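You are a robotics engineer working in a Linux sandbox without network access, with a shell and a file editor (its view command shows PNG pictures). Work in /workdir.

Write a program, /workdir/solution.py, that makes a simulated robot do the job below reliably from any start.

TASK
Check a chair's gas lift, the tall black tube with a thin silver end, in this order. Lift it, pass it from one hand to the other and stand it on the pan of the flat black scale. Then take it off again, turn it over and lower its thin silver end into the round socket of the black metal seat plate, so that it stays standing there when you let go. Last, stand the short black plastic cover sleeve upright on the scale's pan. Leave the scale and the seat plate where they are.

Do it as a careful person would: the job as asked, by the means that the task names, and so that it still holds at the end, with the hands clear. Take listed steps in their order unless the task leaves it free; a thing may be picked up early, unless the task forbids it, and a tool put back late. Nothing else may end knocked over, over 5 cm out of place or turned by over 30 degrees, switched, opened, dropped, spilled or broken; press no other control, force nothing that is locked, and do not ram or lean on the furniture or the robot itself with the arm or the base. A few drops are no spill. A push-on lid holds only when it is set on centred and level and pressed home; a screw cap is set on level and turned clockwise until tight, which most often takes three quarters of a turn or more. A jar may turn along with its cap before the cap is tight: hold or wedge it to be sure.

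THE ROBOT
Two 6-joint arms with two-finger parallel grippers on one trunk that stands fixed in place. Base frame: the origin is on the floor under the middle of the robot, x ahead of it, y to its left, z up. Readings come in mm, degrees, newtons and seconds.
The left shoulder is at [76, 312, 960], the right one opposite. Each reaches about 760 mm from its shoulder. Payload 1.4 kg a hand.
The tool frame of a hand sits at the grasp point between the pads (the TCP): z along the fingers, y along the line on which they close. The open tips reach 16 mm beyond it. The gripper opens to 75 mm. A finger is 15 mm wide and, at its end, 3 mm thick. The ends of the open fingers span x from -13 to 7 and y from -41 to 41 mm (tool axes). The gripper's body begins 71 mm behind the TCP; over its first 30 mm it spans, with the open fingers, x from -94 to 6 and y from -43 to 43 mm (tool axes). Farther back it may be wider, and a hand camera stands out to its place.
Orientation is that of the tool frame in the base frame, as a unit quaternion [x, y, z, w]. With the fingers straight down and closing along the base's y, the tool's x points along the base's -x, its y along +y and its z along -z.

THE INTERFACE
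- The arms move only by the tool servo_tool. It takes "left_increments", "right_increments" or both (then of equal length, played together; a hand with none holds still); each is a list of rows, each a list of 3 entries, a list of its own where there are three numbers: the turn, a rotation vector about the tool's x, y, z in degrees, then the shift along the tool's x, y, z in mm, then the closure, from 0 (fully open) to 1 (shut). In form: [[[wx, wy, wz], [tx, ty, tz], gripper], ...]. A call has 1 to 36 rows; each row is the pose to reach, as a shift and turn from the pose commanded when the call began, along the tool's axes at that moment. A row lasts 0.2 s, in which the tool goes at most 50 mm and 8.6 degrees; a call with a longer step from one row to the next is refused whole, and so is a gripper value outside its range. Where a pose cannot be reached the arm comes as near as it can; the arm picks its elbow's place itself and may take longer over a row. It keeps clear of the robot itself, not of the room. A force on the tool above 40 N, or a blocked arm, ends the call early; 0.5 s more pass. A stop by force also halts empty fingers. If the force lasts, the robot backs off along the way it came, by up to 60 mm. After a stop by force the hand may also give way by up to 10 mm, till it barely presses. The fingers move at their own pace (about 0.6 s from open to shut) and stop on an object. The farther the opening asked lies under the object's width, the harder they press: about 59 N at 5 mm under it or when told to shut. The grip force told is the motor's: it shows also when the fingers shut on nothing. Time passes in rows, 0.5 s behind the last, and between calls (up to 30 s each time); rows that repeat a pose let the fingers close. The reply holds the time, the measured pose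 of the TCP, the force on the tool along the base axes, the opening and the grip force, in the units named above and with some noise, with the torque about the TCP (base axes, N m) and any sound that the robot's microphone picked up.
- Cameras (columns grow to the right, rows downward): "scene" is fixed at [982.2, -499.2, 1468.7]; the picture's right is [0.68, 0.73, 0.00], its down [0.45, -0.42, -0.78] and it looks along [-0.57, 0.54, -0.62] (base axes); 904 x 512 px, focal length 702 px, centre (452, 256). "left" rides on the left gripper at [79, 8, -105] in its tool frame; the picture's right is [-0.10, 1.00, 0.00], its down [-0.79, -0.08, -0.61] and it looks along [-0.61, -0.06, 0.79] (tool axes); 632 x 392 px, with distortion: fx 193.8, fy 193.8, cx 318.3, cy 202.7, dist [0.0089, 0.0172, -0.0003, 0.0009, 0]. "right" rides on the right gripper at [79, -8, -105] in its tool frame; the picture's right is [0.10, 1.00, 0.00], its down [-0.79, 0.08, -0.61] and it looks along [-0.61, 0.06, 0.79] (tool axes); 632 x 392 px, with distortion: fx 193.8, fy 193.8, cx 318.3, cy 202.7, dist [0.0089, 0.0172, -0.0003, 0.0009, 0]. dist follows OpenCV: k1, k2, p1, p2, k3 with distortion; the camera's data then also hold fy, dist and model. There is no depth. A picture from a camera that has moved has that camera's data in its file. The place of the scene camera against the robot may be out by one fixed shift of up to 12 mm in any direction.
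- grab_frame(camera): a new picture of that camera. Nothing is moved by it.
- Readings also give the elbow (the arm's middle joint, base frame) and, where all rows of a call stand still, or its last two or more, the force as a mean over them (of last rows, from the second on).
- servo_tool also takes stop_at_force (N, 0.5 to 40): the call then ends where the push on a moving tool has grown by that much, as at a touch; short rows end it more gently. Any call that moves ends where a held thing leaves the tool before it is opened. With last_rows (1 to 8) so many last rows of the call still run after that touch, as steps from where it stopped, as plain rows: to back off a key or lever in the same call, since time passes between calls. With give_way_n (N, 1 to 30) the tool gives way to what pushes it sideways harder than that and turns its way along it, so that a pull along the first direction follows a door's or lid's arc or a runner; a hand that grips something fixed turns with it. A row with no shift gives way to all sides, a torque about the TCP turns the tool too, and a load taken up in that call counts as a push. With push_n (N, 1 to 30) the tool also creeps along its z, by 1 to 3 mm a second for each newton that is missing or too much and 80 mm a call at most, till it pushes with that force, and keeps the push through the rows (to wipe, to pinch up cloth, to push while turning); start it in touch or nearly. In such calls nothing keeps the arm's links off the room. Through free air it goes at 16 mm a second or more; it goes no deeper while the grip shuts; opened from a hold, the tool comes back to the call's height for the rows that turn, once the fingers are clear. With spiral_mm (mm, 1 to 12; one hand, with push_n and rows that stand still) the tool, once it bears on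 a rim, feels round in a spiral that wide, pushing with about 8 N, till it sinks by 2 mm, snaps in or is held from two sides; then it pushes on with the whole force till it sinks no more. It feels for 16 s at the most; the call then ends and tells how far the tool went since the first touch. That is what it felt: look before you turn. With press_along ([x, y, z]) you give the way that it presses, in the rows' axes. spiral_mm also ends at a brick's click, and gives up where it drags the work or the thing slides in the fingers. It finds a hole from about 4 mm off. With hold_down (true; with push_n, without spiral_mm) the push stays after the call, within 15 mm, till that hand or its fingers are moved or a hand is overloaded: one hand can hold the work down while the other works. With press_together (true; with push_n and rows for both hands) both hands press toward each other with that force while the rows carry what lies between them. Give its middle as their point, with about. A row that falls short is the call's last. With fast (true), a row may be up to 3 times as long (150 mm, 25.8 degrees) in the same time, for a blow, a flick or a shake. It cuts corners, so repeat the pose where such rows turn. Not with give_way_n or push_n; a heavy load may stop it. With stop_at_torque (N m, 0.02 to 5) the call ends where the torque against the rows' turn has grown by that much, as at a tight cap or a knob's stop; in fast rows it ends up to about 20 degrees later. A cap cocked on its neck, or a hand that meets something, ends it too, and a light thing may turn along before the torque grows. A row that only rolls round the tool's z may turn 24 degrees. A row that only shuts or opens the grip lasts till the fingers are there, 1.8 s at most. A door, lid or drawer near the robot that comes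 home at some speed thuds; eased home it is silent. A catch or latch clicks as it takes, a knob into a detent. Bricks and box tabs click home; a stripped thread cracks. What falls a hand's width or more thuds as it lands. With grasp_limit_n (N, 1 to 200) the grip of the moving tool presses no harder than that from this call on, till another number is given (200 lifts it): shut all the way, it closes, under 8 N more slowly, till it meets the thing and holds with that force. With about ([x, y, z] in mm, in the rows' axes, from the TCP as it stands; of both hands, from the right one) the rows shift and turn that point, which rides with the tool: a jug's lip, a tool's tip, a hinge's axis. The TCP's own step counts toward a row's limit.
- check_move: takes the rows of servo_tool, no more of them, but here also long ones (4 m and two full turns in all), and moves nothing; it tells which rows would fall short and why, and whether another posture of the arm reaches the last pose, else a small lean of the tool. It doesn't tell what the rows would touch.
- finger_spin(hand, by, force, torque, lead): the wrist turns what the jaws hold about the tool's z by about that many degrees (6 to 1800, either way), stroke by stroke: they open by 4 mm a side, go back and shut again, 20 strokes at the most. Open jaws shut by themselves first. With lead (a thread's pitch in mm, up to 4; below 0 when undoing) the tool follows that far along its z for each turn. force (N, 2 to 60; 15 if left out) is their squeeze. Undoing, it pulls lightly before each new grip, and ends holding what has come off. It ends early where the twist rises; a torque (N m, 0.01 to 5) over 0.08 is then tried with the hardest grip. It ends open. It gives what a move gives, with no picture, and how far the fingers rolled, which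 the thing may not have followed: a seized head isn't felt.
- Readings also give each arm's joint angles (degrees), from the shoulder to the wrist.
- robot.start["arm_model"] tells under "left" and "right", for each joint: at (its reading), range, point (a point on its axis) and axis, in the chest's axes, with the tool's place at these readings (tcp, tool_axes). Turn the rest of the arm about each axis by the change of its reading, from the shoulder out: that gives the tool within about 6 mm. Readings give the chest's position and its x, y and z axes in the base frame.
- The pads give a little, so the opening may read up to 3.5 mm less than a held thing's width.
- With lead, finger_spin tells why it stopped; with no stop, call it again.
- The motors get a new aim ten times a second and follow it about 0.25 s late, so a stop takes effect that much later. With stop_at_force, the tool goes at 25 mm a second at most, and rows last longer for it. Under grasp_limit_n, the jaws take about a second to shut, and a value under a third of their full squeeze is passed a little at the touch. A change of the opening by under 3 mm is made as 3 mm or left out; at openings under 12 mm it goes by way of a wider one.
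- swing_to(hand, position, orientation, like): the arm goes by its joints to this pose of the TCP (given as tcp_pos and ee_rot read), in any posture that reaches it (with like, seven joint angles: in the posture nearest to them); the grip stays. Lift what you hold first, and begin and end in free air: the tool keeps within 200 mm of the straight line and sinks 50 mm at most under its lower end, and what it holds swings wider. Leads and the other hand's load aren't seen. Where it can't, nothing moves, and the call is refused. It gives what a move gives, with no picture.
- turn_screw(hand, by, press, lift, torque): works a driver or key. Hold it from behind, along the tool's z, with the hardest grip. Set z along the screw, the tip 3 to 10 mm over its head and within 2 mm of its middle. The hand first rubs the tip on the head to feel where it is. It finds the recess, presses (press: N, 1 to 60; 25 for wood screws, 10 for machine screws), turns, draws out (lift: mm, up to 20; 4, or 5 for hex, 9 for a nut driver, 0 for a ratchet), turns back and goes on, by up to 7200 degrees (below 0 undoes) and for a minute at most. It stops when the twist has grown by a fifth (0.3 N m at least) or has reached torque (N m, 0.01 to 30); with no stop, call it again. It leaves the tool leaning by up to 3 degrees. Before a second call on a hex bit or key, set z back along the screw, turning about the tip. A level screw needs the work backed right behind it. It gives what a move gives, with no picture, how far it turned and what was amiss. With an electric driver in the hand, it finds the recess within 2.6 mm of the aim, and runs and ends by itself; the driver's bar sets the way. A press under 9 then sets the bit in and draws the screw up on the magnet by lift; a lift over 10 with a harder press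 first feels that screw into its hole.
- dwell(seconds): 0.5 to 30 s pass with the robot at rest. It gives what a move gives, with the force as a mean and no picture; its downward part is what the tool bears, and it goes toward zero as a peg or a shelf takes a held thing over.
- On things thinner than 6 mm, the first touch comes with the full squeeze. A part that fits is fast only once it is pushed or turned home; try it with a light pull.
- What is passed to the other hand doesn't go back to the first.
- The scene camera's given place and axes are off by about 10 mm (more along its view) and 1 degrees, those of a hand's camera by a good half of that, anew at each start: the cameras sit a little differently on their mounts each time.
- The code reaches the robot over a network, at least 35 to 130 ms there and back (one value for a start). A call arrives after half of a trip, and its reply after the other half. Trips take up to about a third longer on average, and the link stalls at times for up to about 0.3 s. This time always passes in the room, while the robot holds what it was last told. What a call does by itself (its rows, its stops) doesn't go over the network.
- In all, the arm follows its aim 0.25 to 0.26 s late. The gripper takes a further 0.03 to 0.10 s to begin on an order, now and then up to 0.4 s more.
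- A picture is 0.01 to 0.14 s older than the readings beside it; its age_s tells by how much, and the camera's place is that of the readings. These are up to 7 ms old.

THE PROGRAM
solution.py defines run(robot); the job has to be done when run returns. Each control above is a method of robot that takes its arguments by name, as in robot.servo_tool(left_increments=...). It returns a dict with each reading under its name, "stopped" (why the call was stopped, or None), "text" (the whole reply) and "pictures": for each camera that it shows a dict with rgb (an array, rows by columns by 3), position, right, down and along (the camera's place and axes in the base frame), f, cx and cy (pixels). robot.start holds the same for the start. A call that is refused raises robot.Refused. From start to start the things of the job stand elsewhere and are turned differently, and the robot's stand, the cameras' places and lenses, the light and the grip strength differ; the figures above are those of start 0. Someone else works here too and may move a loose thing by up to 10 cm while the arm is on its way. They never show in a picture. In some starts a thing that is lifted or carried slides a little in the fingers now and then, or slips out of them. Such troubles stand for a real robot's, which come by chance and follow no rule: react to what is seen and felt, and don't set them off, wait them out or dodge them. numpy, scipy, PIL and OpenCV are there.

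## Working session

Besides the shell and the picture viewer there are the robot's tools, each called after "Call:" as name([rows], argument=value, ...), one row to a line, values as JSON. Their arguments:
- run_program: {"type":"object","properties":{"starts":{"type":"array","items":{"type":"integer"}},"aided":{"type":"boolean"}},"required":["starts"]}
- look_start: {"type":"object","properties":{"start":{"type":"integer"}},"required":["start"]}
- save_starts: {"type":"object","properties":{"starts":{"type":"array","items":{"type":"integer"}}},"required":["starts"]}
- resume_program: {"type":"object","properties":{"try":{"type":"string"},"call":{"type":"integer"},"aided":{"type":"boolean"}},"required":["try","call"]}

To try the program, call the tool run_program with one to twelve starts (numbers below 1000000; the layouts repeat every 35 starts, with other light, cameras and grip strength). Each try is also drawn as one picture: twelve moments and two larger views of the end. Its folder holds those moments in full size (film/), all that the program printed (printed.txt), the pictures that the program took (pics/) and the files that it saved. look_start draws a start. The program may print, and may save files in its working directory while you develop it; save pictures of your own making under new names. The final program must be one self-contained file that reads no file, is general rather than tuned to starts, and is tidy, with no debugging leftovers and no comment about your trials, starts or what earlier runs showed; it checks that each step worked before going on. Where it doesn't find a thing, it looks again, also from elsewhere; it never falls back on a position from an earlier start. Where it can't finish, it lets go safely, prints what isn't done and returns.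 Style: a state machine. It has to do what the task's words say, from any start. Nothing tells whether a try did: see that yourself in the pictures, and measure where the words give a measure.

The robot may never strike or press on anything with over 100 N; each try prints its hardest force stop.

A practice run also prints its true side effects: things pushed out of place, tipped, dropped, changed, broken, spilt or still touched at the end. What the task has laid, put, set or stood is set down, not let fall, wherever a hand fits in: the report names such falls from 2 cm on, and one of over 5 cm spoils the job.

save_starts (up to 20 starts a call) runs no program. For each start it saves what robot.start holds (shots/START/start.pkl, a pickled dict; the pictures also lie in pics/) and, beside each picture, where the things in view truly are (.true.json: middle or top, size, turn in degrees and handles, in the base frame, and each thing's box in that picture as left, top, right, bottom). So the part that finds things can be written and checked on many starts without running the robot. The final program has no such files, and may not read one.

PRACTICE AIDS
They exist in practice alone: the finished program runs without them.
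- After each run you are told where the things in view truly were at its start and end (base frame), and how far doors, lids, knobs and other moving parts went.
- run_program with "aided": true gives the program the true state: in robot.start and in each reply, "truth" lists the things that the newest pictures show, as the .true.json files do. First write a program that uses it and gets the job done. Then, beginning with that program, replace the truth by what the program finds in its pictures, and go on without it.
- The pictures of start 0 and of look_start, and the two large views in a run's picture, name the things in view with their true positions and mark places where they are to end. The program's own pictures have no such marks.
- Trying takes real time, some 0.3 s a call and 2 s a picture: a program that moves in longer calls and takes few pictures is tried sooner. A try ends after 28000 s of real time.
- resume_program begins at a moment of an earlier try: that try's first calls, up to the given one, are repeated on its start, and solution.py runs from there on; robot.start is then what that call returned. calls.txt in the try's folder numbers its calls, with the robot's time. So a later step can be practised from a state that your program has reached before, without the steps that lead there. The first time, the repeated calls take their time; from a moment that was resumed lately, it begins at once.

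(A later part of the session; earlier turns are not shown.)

View /tmp/ends.png

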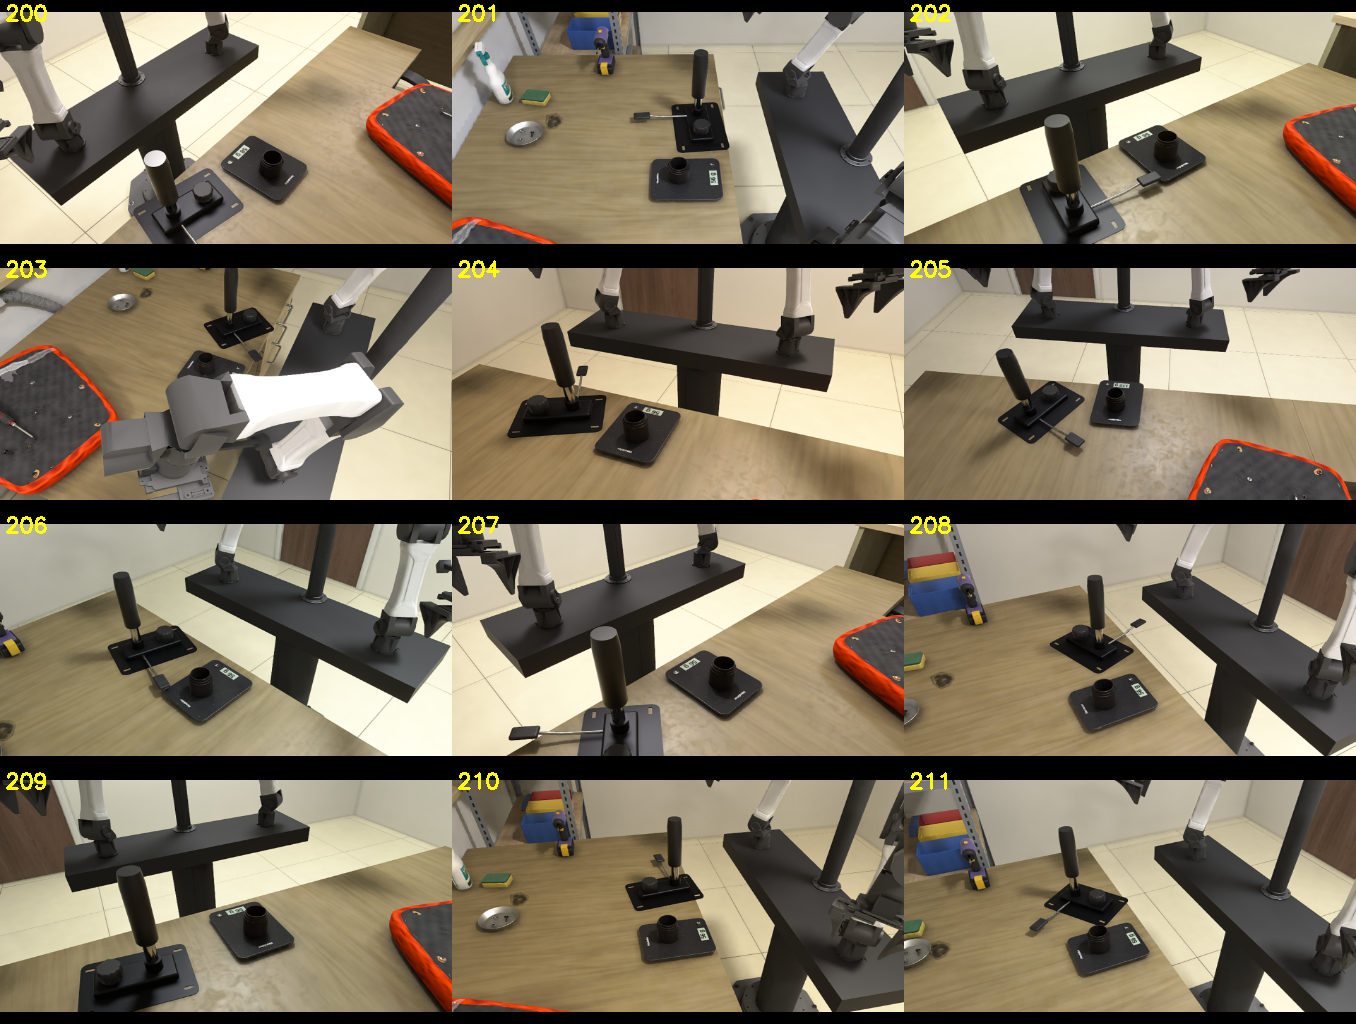

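```bash
cd /workdir && sh dev/mk.sh && cat src/d_arm.py
```

```text
# ---------------------------------------------------------------- the arms

class Trouble(Exception):
    """A step did not go as it should."""


def camera_pose(picture):
    axes = np.column_stack([picture["right"], picture["down"], picture["along"]])
    return pose(Rotation.from_matrix(axes).as_matrix(), picture["position"])


def between(a, b, step=2.5):
    return np.linspace(a, b, int(np.abs(b - a).max() / step) + 2)


def eased(poses, mm, degrees):
    """Indices into a dense list of poses that make rows with a gentle start and a creeping stop."""
    steps = np.array([gap_between(a, b) for a, b in zip(poses, poses[1:])]) / [mm, degrees]
    way, marks = np.r_[0, np.cumsum(np.linalg.norm(steps, axis=1) + 1e-6)], [0.0]
    while marks[-1] < way[-1]:
        marks.append(marks[-1] + np.clip(min(len(marks) / 3, 0.3 * (way[-1] - marks[-1])), 0.07, 1))
    return np.interp(marks[1:], way, np.arange(len(way)))


def play(commands, **options):
    """Send equally long lists of commanded postures, one for each arm that is to move, and come to rest."""
    arms = list(commands)
    commands = {arm: arm.kin.within_limits(np.r_[c, [c[-1]] * 2]) for arm, c in commands.items()}
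    while len(commands[arms[0]]):
        reply = arms[0].robot.servo_tool(**{arm.name + "_increments": arm.rows(commands[arm][:36]) for arm in arms}, **options)
        short = re.search(r"out of reach.*?row (\d+).*", reply["text"])
        done = int(short[1]) if short else 36
        for arm in arms:
            arm.aim, commands[arm] = commands[arm][:done][-1], commands[arm][done:]
        for arm in (arms[0], arms[0].other):
            arm.read(reply)
        if reply["stopped"] or short:
            for arm in arms:
                arm.aim = arm.q if reply["stopped"] else arm.aim
                arm.sore_spots.append(arm.q)
            raise Trouble(reply["stopped"] or short[0])


class Arm:
    """One arm: what it reads, what it was told, and where its hand truly is.

    The true hand is the read posture plus an error in each joint, a shift of the whole and a
    small turn of the tool; these twelve errors are learnt from the pictures. They tend to cancel
    where the hand points down in front of the shoulder. The joints are springs with friction, so
    a command has to lead its posture; each joint's law for that is learnt from the moves."""

    HAND_DOWN = np.array([0, 10, -5, 85, 0, 0.0])
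    FIRST_DOUBT = np.array([0.7, 0.7, 0.9, 3.0, 1.8, 2.0, 3.0, 3.0, 3.0, 0.4, 0.4, 0.4])
    PLAY = np.array([0.2, 0.25, 0.25, 0.6, 0.6, 0.6, 0.9, 0.9, 0.9, 0.15, 0.15, 0.15])
    STIFFNESS = np.array([80.0, 80, 80, 10, 10, 10])
    FRICTION = np.array([[0.17, 0.02, 0.18, 0.2, 0.17, 0.2], [0.06, 0.068, 0.065, 0.035, 0.035, 0.05]])
    OWN_WEIGHT, OWN_BALANCE = np.array([0, 33, 15, 8, 8, 0.0]), (-44, 0, -110)
    RUN_UP = np.array([0.35, 0.3, 0.5, 0.6, 0.6, 0.6])
    TREMOR = np.array([0.5, -1.2, 0.9, -1.0, 1.0, 1.0])

    def __init__(self, robot, name):
        self.robot, self.name, self.other = robot, name, None
        self.kin = Kinematics(robot.start["arm_model"][name], np.array(robot.start["chest position"]))
        root = np.diag(self.FIRST_DOUBT)
        root[6:9, :6] = -self.twists(self.HAND_DOWN)[:3] * self.FIRST_DOUBT[:6]
        self.error, self.doubt = np.zeros(12), root @ root.T
        self.law = np.c_[np.ones(6), self.FRICTION.T, np.zeros(6)]
        self.law_doubt = np.tile(np.diag([0.05, 0.07, 0.012, 0.2]) ** 2, (6, 1, 1))
        self.closure, self.load, self.bearing, self.sample_view = 0.0, None, 0.0, None
        self.hand, self.sore_spots = Node(np.eye(4)), []
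        self.read(robot.start)
        self.aim, self.seen_at = self.q, self.q
        self.nominal_mount = inverse(self.hand.world()) @ camera_pose(robot.start["pictures"][name])
        self.mount = Node(self.nominal_mount, spread(4.5, 4.5, 5.5, 0.35, 0.35, 0.35), self.hand)

    def read(self, reply):
        self.gap, self.squeeze = reply[self.name + "_finger_gap"], reply[self.name + "_gripper_force"]
        q = self.kin.posture(reply[self.name + "_joint angles"])
        J = self.twists(q)[:3]
        self.q = q + J.T @ np.linalg.solve(J @ J.T + 4 * np.eye(3), reply[self.name + "_tcp_pos"] - self.kin.forward(q)[:3, 3])
        self.place_hand()

    # -- where the hand truly is

    def twists(self, q, point=(0, 0, 0)):
        """The shift of a point of the tool, and the tool's turn, for one degree of each joint."""
        shoulder, elbow, pitch, centre, link, T = self.kin.chain(q)
        axes = np.stack([0 * elbow + UP] + [link[..., 1]] * 3 + [link[..., 2], T[..., :3, 2]], -2)
        pivots = np.stack([0 * elbow + self.kin.foot, shoulder, elbow, pitch, centre, centre], -2)
        at = T[..., :3, 3] + T[..., :3, :3] @ np.asarray(point, float)
        return np.swapaxes(np.concatenate([np.radians(np.cross(axes, at[..., None, :] - pivots)), axes], -1), -1, -2)

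    def pose_at(self, q):
        """Where the hand truly is at read postures."""
        return pose(None, self.error[6:9]) @ self.kin.forward(q + self.error[:6]) @ pose(rot(self.error[9:]))

    def posture_for(self, T):
        """The read postures that truly put the hand at T, and by how much they are out of reach."""
        q, short = self.kin.solve(pose(None, -self.error[6:9]) @ T @ pose(rot(-self.error[9:])))
        return q - self.error[:6], short

    def place_hand(self):
        T = self.pose_at(self.q)
        self.doubt_root = np.linalg.cholesky(self.doubt)
        ways = np.c_[self.twists(self.q + self.error[:6]), np.eye(6, 3), np.r_[np.zeros((3, 3)), T[:3, :3]]]
        self.hand.reset(T, ways @ self.doubt_root)

    def loosen(self, share):
        self.doubt = self.doubt + np.diag((share * self.PLAY) ** 2)
        self.place_hand()

    def before_looking(self):
        moved = np.abs(self.q - self.seen_at).max()
        self.loosen(min(0.05 + 0.25 * min(moved, 1) + moved / 40, 1.3))
        self.seen_at = self.q

    def after_looking(self):
        """Take over what was found out about the hand."""
        T = self.hand.world()
        self.error = self.error + self.doubt_root @ self.hand.z
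        self.doubt = self.doubt_root @ self.hand.covariance @ self.doubt_root.T + 1e-6 * np.eye(12)
        bare = self.kin.forward(self.q + self.error[:6])
        self.error[6:] = np.r_[T[:3, 3] - bare[:3, 3], rotvec(bare[:3, :3].T @ T[:3, :3])]
        self.place_hand()

    # -- bulk

    LINKS, FINGERS, CAMERA, LOAD = slice(4), slice(6, 10), 15, slice(16, None)

    def hand_capsules(self, gap=None):
        """The fingers, the gripper's body, the camera's stalk and the camera, in the tool frame."""
        y = (self.gap if gap is None else gap) / 2
        eye = self.nominal_mount[:3, 3] + [5, 0, -7]
        fingers = [[1, s * (y + 2), 10, 3, s * (y + 14), -55, 6] for s in (-1, 1)]
        fingers += [[-6, s * (y + 2), 9, -52, s * (y + 14), -60, 7] for s in (-1, 1)]
        wide = max(y + 8, 30)
        return np.array(fingers + [[x, -wide, -88, x, wide, -88, 18] for x in (-10, -44, -78)]
                        + [[-44, 0, -115, -44, 0, -160, 33], [-20, 0, -150, *eye, 7], [*eye, *eye, 15.5]])

    def capsules(self, q, gap=None, load=None):
        """Capsules round the arm at read postures: its links, the wrist, the hand, then a load (shape, grip)."""
        shoulder, elbow, pitch, centre, link, _ = self.kin.chain(q + self.error[:6])
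        pitch, centre = pitch + self.error[6:9], centre + self.error[6:9]
        crank = elbow + 33 * unit(np.cross(pitch - elbow, link[..., 1])) + 0.16 * (pitch - elbow)
        links = [(shoulder - 70 * UP, shoulder, 45), (shoulder, elbow, 45),
                 (crank - 26 * link[..., 1], crank + 26 * link[..., 1], 50), (crank, pitch, 46),
                 (pitch, centre, 36), (centre, centre + 45 * link[..., 2], 33)]
        links = np.stack([np.concatenate([a, b, np.full(a.shape[:-1] + (1,), r)], -1) for a, b, r in links], -2)
        parts = self.hand_capsules(gap)
        if load is not None:
            parts = np.r_[parts, moved_capsules(load[1], load[0].capsules)]
        T = self.pose_at(q)
        ends = [np.einsum("...ij,kj->...ki", T[..., :3, :3], parts[:, k:k + 3]) + T[..., None, :3, 3] for k in (0, 3)]
        return np.concatenate([links, np.concatenate(ends + [0 * ends[0][..., :1] + parts[:, 6:]], -1)], -2)

    def carried(self):
        return None if self.load is None else (self.load.shape, self.load.local())

    def holds(self):
        return self.closure > 0 and self.gap > 12 and self.squeeze > 2

    # -- moving

    def wind_up(self, q, point, weight):
        """The degrees by which each joint's spring is wound up to bear a weight at a point of the tool."""
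        rise = self.twists(q + self.error[:6], point)[..., 2, :]
        return np.degrees(np.degrees(rise) / 1000 * weight / self.STIFFNESS)

    def sag(self, q, load):
        """The degrees by which each joint's command has to lead to bear a load (shape, grip)."""
        return 0 * q if load is None else self.wind_up(q, apply(load[1], load[0].BALANCE * UP), load[0].WEIGHT)

    def terms(self, q, way):
        """The terms of the joints' laws: sag, plain friction, friction that grows with torque, an offset."""
        sag = self.sag(q, self.carried()) * self.bearing
        torque = np.abs(sag + self.wind_up(q, self.OWN_BALANCE, self.OWN_WEIGHT))
        return np.stack([sag, 0 * sag + way, torque * way, 0 * sag + 1], -1)

    def command(self, q, way=0.0):
        """The commands that hold postures, with the borne share of the load, when reached going one way."""
        return q + (self.terms(q, way) * self.law).sum(-1)

    def learn(self, way, noise, moved):
        """Bring the joints' laws into line with where a move through free air came to rest."""
        miss = self.aim - self.command(self.q, way)
        if np.abs(miss).max() < 2.0 and self.kin.bend(self.q) > 28:
            self.law_doubt = self.law_doubt + np.diag([0, 0.3, 0, 1]) ** 2 * (0.08 + min(moved / 80, 0.25)) ** 2
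            h = self.terms(self.q, way)
            spread_h = np.einsum("jab,jb->ja", self.law_doubt, h)
            gain = spread_h / ((h * spread_h).sum(1) + noise ** 2)[:, None]
            self.law = self.law + gain * miss[:, None]
            self.law[:, 1:3] = np.maximum(self.law[:, 1:3], [0.02, 0.01])
            self.law_doubt = self.law_doubt - gain[:, :, None] * spread_h[:, None, :]

    def rows(self, commands):
        steps = inverse(self.kin.forward(self.aim)) @ self.kin.forward(commands)
        return [[rotvec(step[:3, :3]).tolist(), step[:3, 3].tolist(), self.closure] for step in steps]

    def follow(self, path, mm=28.0, degrees=5.5, free=True):
        """Go through read postures; free says that nothing is touched on the way."""
        corners = np.r_[[self.q], path]
        dense = np.concatenate([[self.q]] + [between(a, b, 1.0)[1:] for a, b in zip(corners, corners[1:])])
        resting, anchor = self.command(self.q), self.q
        ways = [np.clip((self.aim - resting) / (self.command(self.q, 1.0) - resting), -1, 1)]
        for q in dense[1:]:
            moves = np.abs(q - anchor) > 0.04
            ways.append(np.where(moves, np.sign(q - anchor), ways[-1]))
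            anchor = np.where(moves, q, anchor)
        commands = np.r_[[self.aim], self.command(dense[1:], np.array(ways[1:]))]
        at = eased(self.kin.forward(commands), mm, degrees)
        play({self: np.column_stack([np.interp(at, np.arange(len(dense)), column) for column in commands.T])})
        if free:
            moved = np.abs(self.q - dense[0])
            self.learn(ways[-1], np.where(moved > 0.1, 0.03 + mm / 250, 0.2), moved.max())

    def line(self, T, mm=16.0, free=True):
        """Bring the hand straight to a pose."""
        here = self.hand.world()
        path = self.posture_for(np.array([blend(here, T, s) for s in np.linspace(0, 1, 13)[1:]]))[0]
        if np.abs(np.diff(np.r_[[self.q], path], axis=0)).max() > 28 or self.kin.slack(path).min() < -3:
            raise Trouble(f"the {self.name} arm can't go straight on")
        self.follow(path, mm, mm / 5, free)

    def run_up(self, start, end):
        """Come to a posture from beyond another, with every joint going one way: that repeats best."""
        self.follow([start - self.RUN_UP * np.where(end - start > -0.15, 1, -1), end], 7.0, 1.4)

    def go_on(self, start, end, count=20):
        """Carry the last move on, slowly, by the step between two postures."""
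        play({self: np.linspace(self.aim, self.aim + self.command(end) - self.command(start), count + 1)[1:]})

    def tremble(self, count=10):
        """A dying tremor, which frees what sticks."""
        s = np.arange(count + 1)[:, None]
        play({self: self.aim + self.TREMOR * (-1) ** s * (1 - s / count)})

    def shift_load(self, bearing, T=None, count=7):
        """Commands that take up or give off the load's weight, with the hand where it is or at T."""
        self.bearing = bearing
        self.loosen(1.0)
        return np.linspace(self.aim, self.command(self.q if T is None else self.posture_for(T)[0]), count + 1)[1:]

    def bear_again(self):
        """Bear the whole load where the hand is; the command is given outright, as a stop leaves it unknown."""
        if self.bearing < 1:
            play({self: self.shift_load(1.0)})
        aim = self.kin.within_limits(self.command(self.q))
        T = self.kin.forward(aim)
        with suppress(self.robot.Refused):
            reply = self.robot.swing_to(hand=self.name, position=T[:3, 3].tolist(), like=self.kin.readings(aim).tolist(),
                                        orientation=Rotation.from_matrix(T[:3, :3]).as_quat().tolist())
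            self.read(reply)
            self.aim = self.q if reply["stopped"] else aim

    def wait(self, rows, **options):
        play({self: np.array([self.aim] * rows)}, **options)

    def grip(self, closure, **options):
        self.closure = closure
        self.wait(4, **options)
```

Call:
run_program(starts=[202,207,208,210], aided=true)

```text
start 202: the program ran to its end; ended at 372 s after 186 calls; force stops 0; side effects: none; picture: runs/035_start202/film.png
truly, at the start (base frame, mm): gas lift middle [482.0, 298.0, 860.0], turned -26.0 degrees; parts scale pan top [421.0, 40.0, 733.0], turned -90.0 degrees; gas lift socket top [466.0, -278.0, 746.0], turned 84.0 degrees; gas lift cover middle [586.0, -2.0, 746.0], turned 146.0 degrees; tilt tension knob middle [369.0, -267.0, 764.0], turned to 0.0 degrees (shut 0.0, open 720.0); parts scale tare button middle [317.0, -15.0, 734.0], slid to -0.0 (shut 0.0, open 2.0); height lever middle [486.0, -98.0, 746.0], turned to -0.0 degrees (shut 0.0, open 6.0); seat plate middle [421.0, -273.0, 746.0], turned 84.0 degrees; parts scale middle [403.0, 40.0, 724.0], turned -90.0 degrees; inner sleeve of the cover middle [586.0, -2.0, 762.0], slid to -0.0 (shut 0.0, open 46.0); middle sleeve of the cover middle [586.0, -2.0, 754.0], slid to -0.0 (shut 0.0, open 46.0)
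truly, at the end (base frame, mm): gas lift middle [466.0, -278.0, 890.0], turned 104.0 degrees; gas lift socket top [466.0, -278.0, 746.0], turned 84.0 degrees; gas lift cover middle [430.0, 33.0, 764.0], turned 136.0 degrees; tilt tension knob middle [369.0, -267.0, 764.0], turned to 0.0 degrees (shut 0.0, open 720.0); seat plate middle [421.0, -273.0, 746.0], turned 84.0 degrees
truly, parts that move: tilt tension knob turns from 0 (shut) to 720 (open) degrees: 0 at the start, 0 to 0 on the way, 0 at the end; parts scale tare button slides from 0 (shut) to 2 (open) mm: -0 at the start, -0 to -0 on the way, -0 at the end; height lever turns from 0 (shut) to 6 (open) degrees: -0 at the start, -0 to -0 on the way, -0 at the end; inner sleeve of the cover slides from 0 (shut) to 46 (open) mm: -0 at the start, -0 to -0 on the way, -0 at the end; middle sleeve of the cover slides from 0 (shut) to 46 (open) mm: -0 at the start, -0 to -0 on the way, -0 at the end; top drawer slides from 0 (shut) to 380 (open) mm: 0 at the start, 0 to 0 on the way, 0 at the end; pack release turns from 0 (shut) to 12 (open) degrees: -0 at the start, -0 to -0 on the way, -0 at the end; driver bit turns from 0 (shut) to 360 (open) degrees: -0 at the start, -0 to -0 on the way, -0 at the end
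Trouble in take_cover: the cover sleeve has been moved
OK

start 207: the program ran to its end; ended at 359 s after 185 calls; force stops 0; side effects: none; picture: runs/035_start207/film.png
truly, at the start (base frame, mm): gas lift middle [502.0, 158.0, 860.0], turned -146.0 degrees; parts scale pan top [458.0, -56.0, 733.0], turned -90.0 degrees; gas lift socket top [413.0, -341.0, 746.0], turned -128.0 degrees; gas lift cover middle [608.0, -72.0, 746.0], turned -83.0 degrees; parts scale tare button middle [354.0, -111.0, 734.0], slid to -0.0 (shut 0.0, open 2.0); seat plate middle [448.0, -369.0, 746.0], turned -128.0 degrees; parts scale middle [440.0, -56.0, 724.0], turned -90.0 degrees; tilt tension knob middle [489.0, -401.0, 764.0], turned to 0.0 degrees (shut 0.0, open 720.0); height lever middle [300.0, -484.0, 746.0], turned to -0.0 degrees (shut 0.0, open 6.0); inner sleeve of the cover middle [608.0, -72.0, 762.0], slid to -0.0 (shut 0.0, open 46.0); middle sleeve of the cover middle [608.0, -72.0, 754.0], slid to -0.0 (shut 0.0, open 46.0)
truly, at the end (base frame, mm): gas lift middle [412.0, -341.0, 890.0], turned 177.0 degrees; parts scale pan top [458.0, -56.0, 733.0], turned -90.0 degrees; gas lift socket top [412.0, -341.0, 746.0], turned -128.0 degrees; gas lift cover middle [463.0, -51.0, 764.0], turned -75.0 degrees; height lever middle [300.0, -483.0, 746.0], turned to -0.0 degrees (shut 0.0, open 6.0); tilt tension knob middle [489.0, -401.0, 764.0], turned to 0.0 degrees (shut 0.0, open 720.0); seat plate middle [448.0, -369.0, 746.0], turned -128.0 degrees
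truly, parts that move: parts scale tare button slides from 0 (shut) to 2 (open) mm: -0 at the start, -0 to -0 on the way, -0 at the end; tilt tension knob turns from 0 (shut) to 720 (open) degrees: 0 at the start, 0 to 0 on the way, 0 at the end; height lever turns from 0 (shut) to 6 (open) degrees: -0 at the start, -0 to -0 on the way, -0 at the end; inner sleeve of the cover slides from 0 (shut) to 46 (open) mm: -0 at the start, -0 to -0 on the way, -0 at the end; middle sleeve of the cover slides from 0 (shut) to 46 (open) mm: -0 at the start, -0 to -0 on the way, -0 at the end; top drawer slides from 0 (shut) to 380 (open) mm: 0 at the start, 0 to 0 on the way, 0 at the end; pack release turns from 0 (shut) to 12 (open) degrees: -0 at the start, -0 to -0 on the way, -0 at the end; driver bit turns from 0 (shut) to 360 (open) degrees: -0 at the start, -0 to -0 on the way, -0 at the end
OK

start 208: the program ran to its end; ended at 2122 s after 1051 calls; force stops 0; side effects: seat plate was pushed out of place; picture: runs/035_start208/film.png
truly, at the start (base frame, mm): gas lift middle [506.0, 207.0, 860.0], turned -54.0 degrees; parts scale pan top [505.0, -10.0, 733.0], turned -90.0 degrees; gas lift socket top [422.0, -263.0, 746.0], turned -159.0 degrees; gas lift cover middle [682.0, -125.0, 746.0], turned 160.0 degrees; parts scale tare button middle [401.0, -65.0, 734.0], slid to -0.0 (shut 0.0, open 2.0); height lever middle [253.0, -329.0, 746.0], turned to -0.0 degrees (shut 0.0, open 6.0); seat plate middle [438.0, -305.0, 746.0], turned -159.0 degrees; parts scale middle [487.0, -10.0, 724.0], turned -90.0 degrees; tilt tension knob middle [457.0, -354.0, 764.0], turned to 0.0 degrees (shut 0.0, open 720.0); inner sleeve of the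 cover middle [682.0, -125.0, 762.0], slid to -0.0 (shut 0.0, open 46.0); middle sleeve of the cover middle [682.0, -125.0, 754.0], slid to -0.0 (shut 0.0, open 46.0)
truly, at the end (base frame, mm): gas lift middle [470.0, -558.0, 747.0], turned 133.0 degrees; parts scale pan top [505.0, -10.0, 733.0], turned -90.0 degrees; gas lift socket top [594.0, -359.0, 746.0], turned -167.0 degrees; gas lift cover middle [682.0, -125.0, 746.0], turned 160.0 degrees; height lever middle [417.0, -399.0, 746.0], turned to -0.0 degrees (shut 0.0, open 6.0)
truly, parts that move: parts scale tare button slides from 0 (shut) to 2 (open) mm: -0 at the start, -0 to -0 on the way, -0 at the end; height lever turns from 0 (shut) to 6 (open) degrees: -0 at the start, -0 to -0 on the way, -0 at the end; tilt tension knob turns from 0 (shut) to 720 (open) degrees: 0 at the start, 0 to 0 on the way, 0 at the end; inner sleeve of the cover slides from 0 (shut) to 46 (open) mm: -0 at the start, -0 to -0 on the way, -0 at the end; middle sleeve of the cover slides from 0 (shut) to 46 (open) mm: -0 at the start, -0 to -0 on the way, -0 at the end; driver bit turns from 0 (shut) to 360 (open) degrees: -0 at the start, -0 to -0 on the way, -0 at the end; direction slide slides from 0 (shut) to 12 (open) mm: 0 at the start, 0 to 0 on the way, 0 at the end; pack release turns from 0 (shut) to 12 (open) degrees: -0 at the start, -0 to -0 on the way, -0 at the end
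uble in insert: the rod sticks in the socket
Trouble in insert: the rod sticks in the socket
Trouble in insert: the rod sticks in the socket
Trouble in insert: the rod sticks in the socket
Trouble in insert: the rod sticks in the socket
Trouble in insert: the rod sticks in the socket
Trouble in insert: the rod sticks in the socket
Trouble in insert: the rod sticks in the socket
Trouble in insert: the rod sticks in the socket
Trouble in insert: the rod sticks in the socket
Trouble in insert: the rod sticks in the socket
Not done: standing it in the socket; standing the cover sleeve on the scale

start 210: the program ran to its end; ended at 450 s after 217 calls; force stops 0; side effects: none; picture: runs/035_start210/film.png
truly, at the start (base frame, mm): gas lift middle [431.0, 230.0, 860.0], turned -27.0 degrees; parts scale pan top [472.0, 40.0, 733.0], turned -90.0 degrees; gas lift socket top [401.0, -255.0, 746.0], turned -82.0 degrees; gas lift cover middle [800.0, 103.0, 746.0], turned 116.0 degrees; parts scale tare button middle [368.0, -15.0, 734.0], slid to -0.0 (shut 0.0, open 2.0); tilt tension knob middle [497.0, -241.0, 764.0], turned to 0.0 degrees (shut 0.0, open 720.0); seat plate middle [446.0, -248.0, 746.0], turned -82.0 degrees; parts scale middle [454.0, 40.0, 724.0], turned -90.0 degrees; height lever middle [427.0, -434.0, 746.0], turned to -0.0 degrees (shut 0.0, open 6.0)
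truly, at the end (base frame, mm): gas lift middle [402.0, -255.0, 891.0], turned 125.0 degrees; parts scale pan top [472.0, 40.0, 733.0], turned -90.0 degrees; gas lift socket top [402.0, -255.0, 746.0], turned -82.0 degrees; gas lift cover middle [480.0, 35.0, 764.0], turned 96.0 degrees; height lever middle [427.0, -434.0, 746.0], turned to -0.0 degrees (shut 0.0, open 6.0)
truly, parts that move: parts scale tare button slides from 0 (shut) to 2 (open) mm: -0 at the start, -0 to -0 on the way, -0 at the end; tilt tension knob turns from 0 (shut) to 720 (open) degrees: 0 at the start, 0 to 0 on the way, 0 at the end; height lever turns from 0 (shut) to 6 (open) degrees: -0 at the start, -0 to -0 on the way, -0 at the end; inner sleeve of the cover slides from 0 (shut) to 46 (open) mm: -0 at the start, -0 to -0 on the way, -0 at the end; middle sleeve of the cover slides from 0 (shut) to 46 (open) mm: -0 at the start, -0 to -0 on the way, -0 at the end; top drawer slides from 0 (shut) to 380 (open) mm: 0 at the start, 0 to 0 on the way, 0 at the end; driver bit turns from 0 (shut) to 360 (open) degrees: -0 at the start, -0 to -0 on the way, -0 at the end; pack release turns from 0 (shut) to 12 (open) degrees: -0 at the start, -0 to -0 on the way, -0 at the end
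OK
```

```bash
cd /workdir; grep -n -E "^(STATE|Trouble|Not)" runs/035_start208/dbg.txt | cut -c1-130 | head -30; n=$(grep -n "STATE insert" runs/035_start208/dbg.txt | head -1 | cut -d: -f1); sed -n "$((n-14)),$((n+45))p" runs/035_start208/dbg.txt | cut -c1-210
```

```text
1:STATE survey 0 t 0.0
12:STATE chart 7 t 11.1
17:STATE take_lift 13 t 23.8
31:STATE pass_over 31 t 54.5
44:STATE weigh 53 t 95.3
56:STATE take_lift 70 t 133.5
67:STATE lay_down 84 t 152.0
78:STATE take_lift 100 t 191.4
87:Trouble in take_lift: the gas lift isn't seen where it should be
88:STATE recover 113 t 207.7
91:STATE search 118 t 216.5
118:STATE take_lift 134 t 252.5
133:STATE fetch_cover 156 t 293.3
136:STATE insert 156 t 293.3
150:Trouble in insert: the rod sticks in the socket
151:STATE recover 199 t 395.6
154:STATE check_load 206 t 406.5
156:STATE fetch_cover 209 t 406.5
159:STATE insert 209 t 406.5
172:Trouble in insert: the rod sticks in the socket
173:STATE recover 245 t 485.3
176:STATE check_load 252 t 496.3
178:STATE fetch_cover 255 t 496.3
181:STATE insert 255 t 496.3
196:Trouble in insert: the rod sticks in the socket
197:STATE recover 300 t 592.4
201:STATE check_load 307 t 603.3
203:STATE fetch_cover 310 t 603.3
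206:STATE insert 310 t 603.3
221:Trouble in insert: the rod sticks in the socket
  139 go r 1 [-44, 52, -17, 56, 18, 88] [-0.7 1.7 0.4][0.6 0.4 -0.1]
  L141 sr se:92/87 sc:95/- co:99/- ga:66/57 | [489.3 -497.2 739.8] t90.0 err [57.3 74.8 -0.2] 90 0.6s
  L143 sr se:93/92 sc:95/- co:99/- ga:63/61 | [491.6 -494.7 739.8] t90.0 err [59.6 77.3 -0.2] 90 0.9s
  144 line r [-2.0 0.2 -1.4][0.1 0.1 0.3]
  L146 sr se:92/81 sc:95/- co:99/- ga:62/59 | [491.7 -494.5 739.8] t90.0 err [59.7 77.5 -0.2] 90 0.5s
  147 line r [-1.3 0.1 -0.6][-0.1 0.2 -0.0]
  L149 sr se:93/81 sc:96/- co:99/- ga:49/51 | [491.5 -494.4 739.8] t90.0 err [59.5 77.6 -0.2] 90 0.5s
  L151 sr se:93/82 sc:96/- co:99/- ga:50/55 | [491.6 -493.6 739.8] t90.0 err [59.6 78.4 -0.2] 90 0.9s
  152 grip r 1.0 49.4
  154 line r [2.4 1.4 0.9][0.7 -0.5 0.1]
  L156 sr se:93/89 sc:95/- co:99/- ga:57/60 | [493.3 -493.2 791.2] t87.7 err [59.3 77.8 4.2] 93 s113 dip-16 dep-2 0.9s
STATE fetch_cover 156 t 293.3
  hold left -inf None
  hold right -8.6 [-10.0 0.0 51.0] dip 26
STATE insert 156 t 293.3
  158 go r 3 [23, -19, 52, -13, -44, 20] [-1.9 -1.8 2.1][0.3 -0.7 -0.5]
  159 go l 1 [-37, 14, 10, 16, -6, 6] [-0.7 1.4 -3.3][0.3 0.2 0.0]
  L162 srl se:97/-/93 sc:95/-/98 co:99/-/98 ga:74/53/57 | [419.7 -267.1 977.7] t179.3 err [-0.3 -1.1 -96.3] 1 s113 dip-15 dep-2 tip [-2.5 -2.0 117.8] 1.5s
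  L167 slr se:97/92/- sc:94/96/- co:99/98/91 ga:67/62/56 | [420.9 -264.3 925.8] t179.0 err [-1.1 -3.3 -96.2] 1 s113 dip-16 dep-2 tip [-1.9 -3.2 65.8] 1.5s
  L171 slr se:97/92/- sc:95/97/- co:99/98/92 ga:71/64/56 | [421.1 -262.3 926.4] t179.5 err [-0.9 -1.3 -95.6] 1 s113 dip-15 dep-2 tip [-1.9 1.1 66.4] 1.6s
  L176 slr se:97/91/- sc:95/97/- co:99/98/92 ga:71/63/55 | [421.2 -263.6 925.5] t179.9 err [0.2 -0.6 -95.5] 0 s113 dip-15 dep-2 tip [-0.1 -0.1 65.5] 1.5s
  L180 slr se:97/92/- sc:95/97/- co:99/98/92 ga:70/64/56 | [422.2 -263.4 911.9] t179.5 err [1.2 -1.4 -95.1] 0 s113 dip-16 dep-2 tip [1.7 -0.3 51.9] 1.3s
  181 line r [0.5 -0.3 0.1][0.2 0.0 -0.0] tip [0.4 0.2 28.1]
  L186 slr se:97/91/91 sc:95/97/93 co:99/98/92 ga:71/81/65 | [388.4 -269.9 841.2] t167.7 err [-19.6 -5.9 -92.8] 12 s114 dip-14 dep-1 tip [-62.9 -15.1 -15.5] 1.3s
  187 line r [-28.8 -5.5 -47.5][-3.6 12.0 2.7] tip [-65.0 -17.4 -15.5]
  L192 slr se:97/90/93 sc:95/96/87 co:99/98/91 ga:75/73/52 | [350.0 -277.1 807.1] t157.1 err [-35.0 -11.1 -87.9] 23 s114 dip-14 dep-1 tip [-125.7 -29.8 -41.5] 1.5s
  194 line r [-29.1 -5.2 -49.1][-3.8 12.0 2.8] tip [-65.3 -17.5 -16.9]
  L199 slr se:97/90/92 sc:95/96/86 co:99/98/92 ga:76/74/49 | [348.9 -278.1 803.3] t156.6 err [-36.1 -11.1 -87.7] 23 s114 dip-14 dep-1 tip [-127.6 -31.6 -44.8] 1.6s
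Trouble in insert: the rod sticks in the socket
STATE recover 199 t 395.6
  203 line r [-4.6 -1.7 -2.7][-0.4 0.9 0.1] tip [-138.0 -35.5 2.7]
  L206 slr se:97/92/94 sc:95/97/96 co:99/98/86 ga:72/68/74 | [342.0 -280.7 849.0] t155.1 err [-37.0 -12.7 -86.0] 25 s115 dip-14 dep-1 tip [-138.0 -35.4 2.5] 1.6s
STATE check_load 206 t 406.5
  L209 slr se:97/92/93 sc:95/96/97 co:99/98/84 ga:72/65/73 | [342.1 -280.7 849.2] t155.1 err [-36.9 -12.7 -85.8] 25 s115 dip-14 dep-1 tip [-137.8 -35.3 2.6] 1.7s
STATE fetch_cover 209 t 406.5
  hold left -inf None
  hold right -8.7 [-4.0 0.0 51.0] dip 26
STATE insert 209 t 406.5
  210 go r 2 [24, -17, 53, -16, -49, 21] [1.4 -1.1 1.7][0.5 -0.6 -0.4]
  L213 srl se:98/-/93 sc:95/-/96 co:99/-/97 ga:73/54/61 | [424.5 -264.1 972.2] t178.8 err [1.5 -1.1 -95.8] 1 s111 dip-14 dep-1 tip [5.5 0.7 112.3] 1.4s
  L218 slr se:97/92/- sc:94/97/- co:99/98/88 ga:71/66/55 | [421.8 -264.8 927.2] t179.3 err [-0.2 -2.8 -96.8] 1 s112 dip-15 dep-2 tip [0.3 -3.2 67.2] 1.4s
  L222 slr se:97/93/- sc:94/95/- co:99/98/88 ga:71/66/53 | [421.1 -263.5 928.4] t179.7 err [-0.9 -1.5 -96.6] 1 s111 dip-15 dep-2 tip [-1.3 0.0 68.5] 1.2s
  L226 slr se:97/92/- sc:94/97/- co:99/98/92 ga:71/66/55 | [421.0 -262.6 910.9] t179.7 err [-1.0 -1.6 -96.1] 1 s111 dip-15 dep-2 tip [-1.3 1.0 50.9] 1.4s
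  227 line r [-0.7 -1.2 -0.6][-0.2 -0.1 -0.1] tip [-0.4 -1.9 27.4]
  L232 slr se:97/91/94 sc:95/97/96 co:99/98/92 ga:69/81/61 | [389.8 -269.6 845.1] t168.9 err [-17.2 -6.6 -93.9] 11 s114 dip-14 dep-1 tip [-58.4 -15.2 -12.2] 1.7s
  233 line r [-25.4 -3.5 -43.8][-3.3 10.7 3.2] tip [-57.9 -14.5 -12.6]
  L238 slr se:97/90/92 sc:95/97/84 co:99/98/92 ga:77/75/62 | [356.2 -275.1 810.0] t158.8 err [-32.8 -11.1 -88.0] 21 s115 dip-14 dep-1 tip [-115.3 -27.7 -40.2] 1.6s
  240 line r [-26.0 -5.0 -46.0][-3.5 11.1 2.8] tip [-59.4 -16.5 -14.5]
  reconsidered
  L245 slr se:97/91/91 sc:95/97/87 co:99/98/92 ga:76/74/55 | [355.7 -275.5 804.6] t157.5 err [-34.3 -10.5 -87.4] 22 s112 dip-13 dep-1 tip [-119.2 -27.9 -44.4] 1.7s
Trouble in insert: the rod sticks in the socket
STATE recover 245 t 485.3
  249 line r [-2.3 -0.6 -1.7][-0.2 0.5 0.2] tip [-128.2 -33.0 3.6]
  L252 slr se:97/92/92 sc:95/98/96 co:99/98/87 ga:72/71/76 | [349.5 -278.1 849.3] t156.1 err [-36.5 -12.1 -87.7] 24 s111 dip-13 dep-2 tip [-128.0 -32.5 1.7] 1.3s
STATE check_load 252 t 496.3
  L255 slr se:97/92/92 sc:95/97/97 co:99/98/86 ga:74/71/77 | [349.7 -278.1 849.5] t156.2 err [-36.3 -12.1 -87.5] 24 s111 dip-13 dep-2 tip [-127.7 -32.3 1.8] 1.3s
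STATE fetch_cover 255 t 496.3
  hold left -inf None
  hold right -8.8 [-4.0 0.0 51.0] dip 26
STATE insert 255 t 496.3
```

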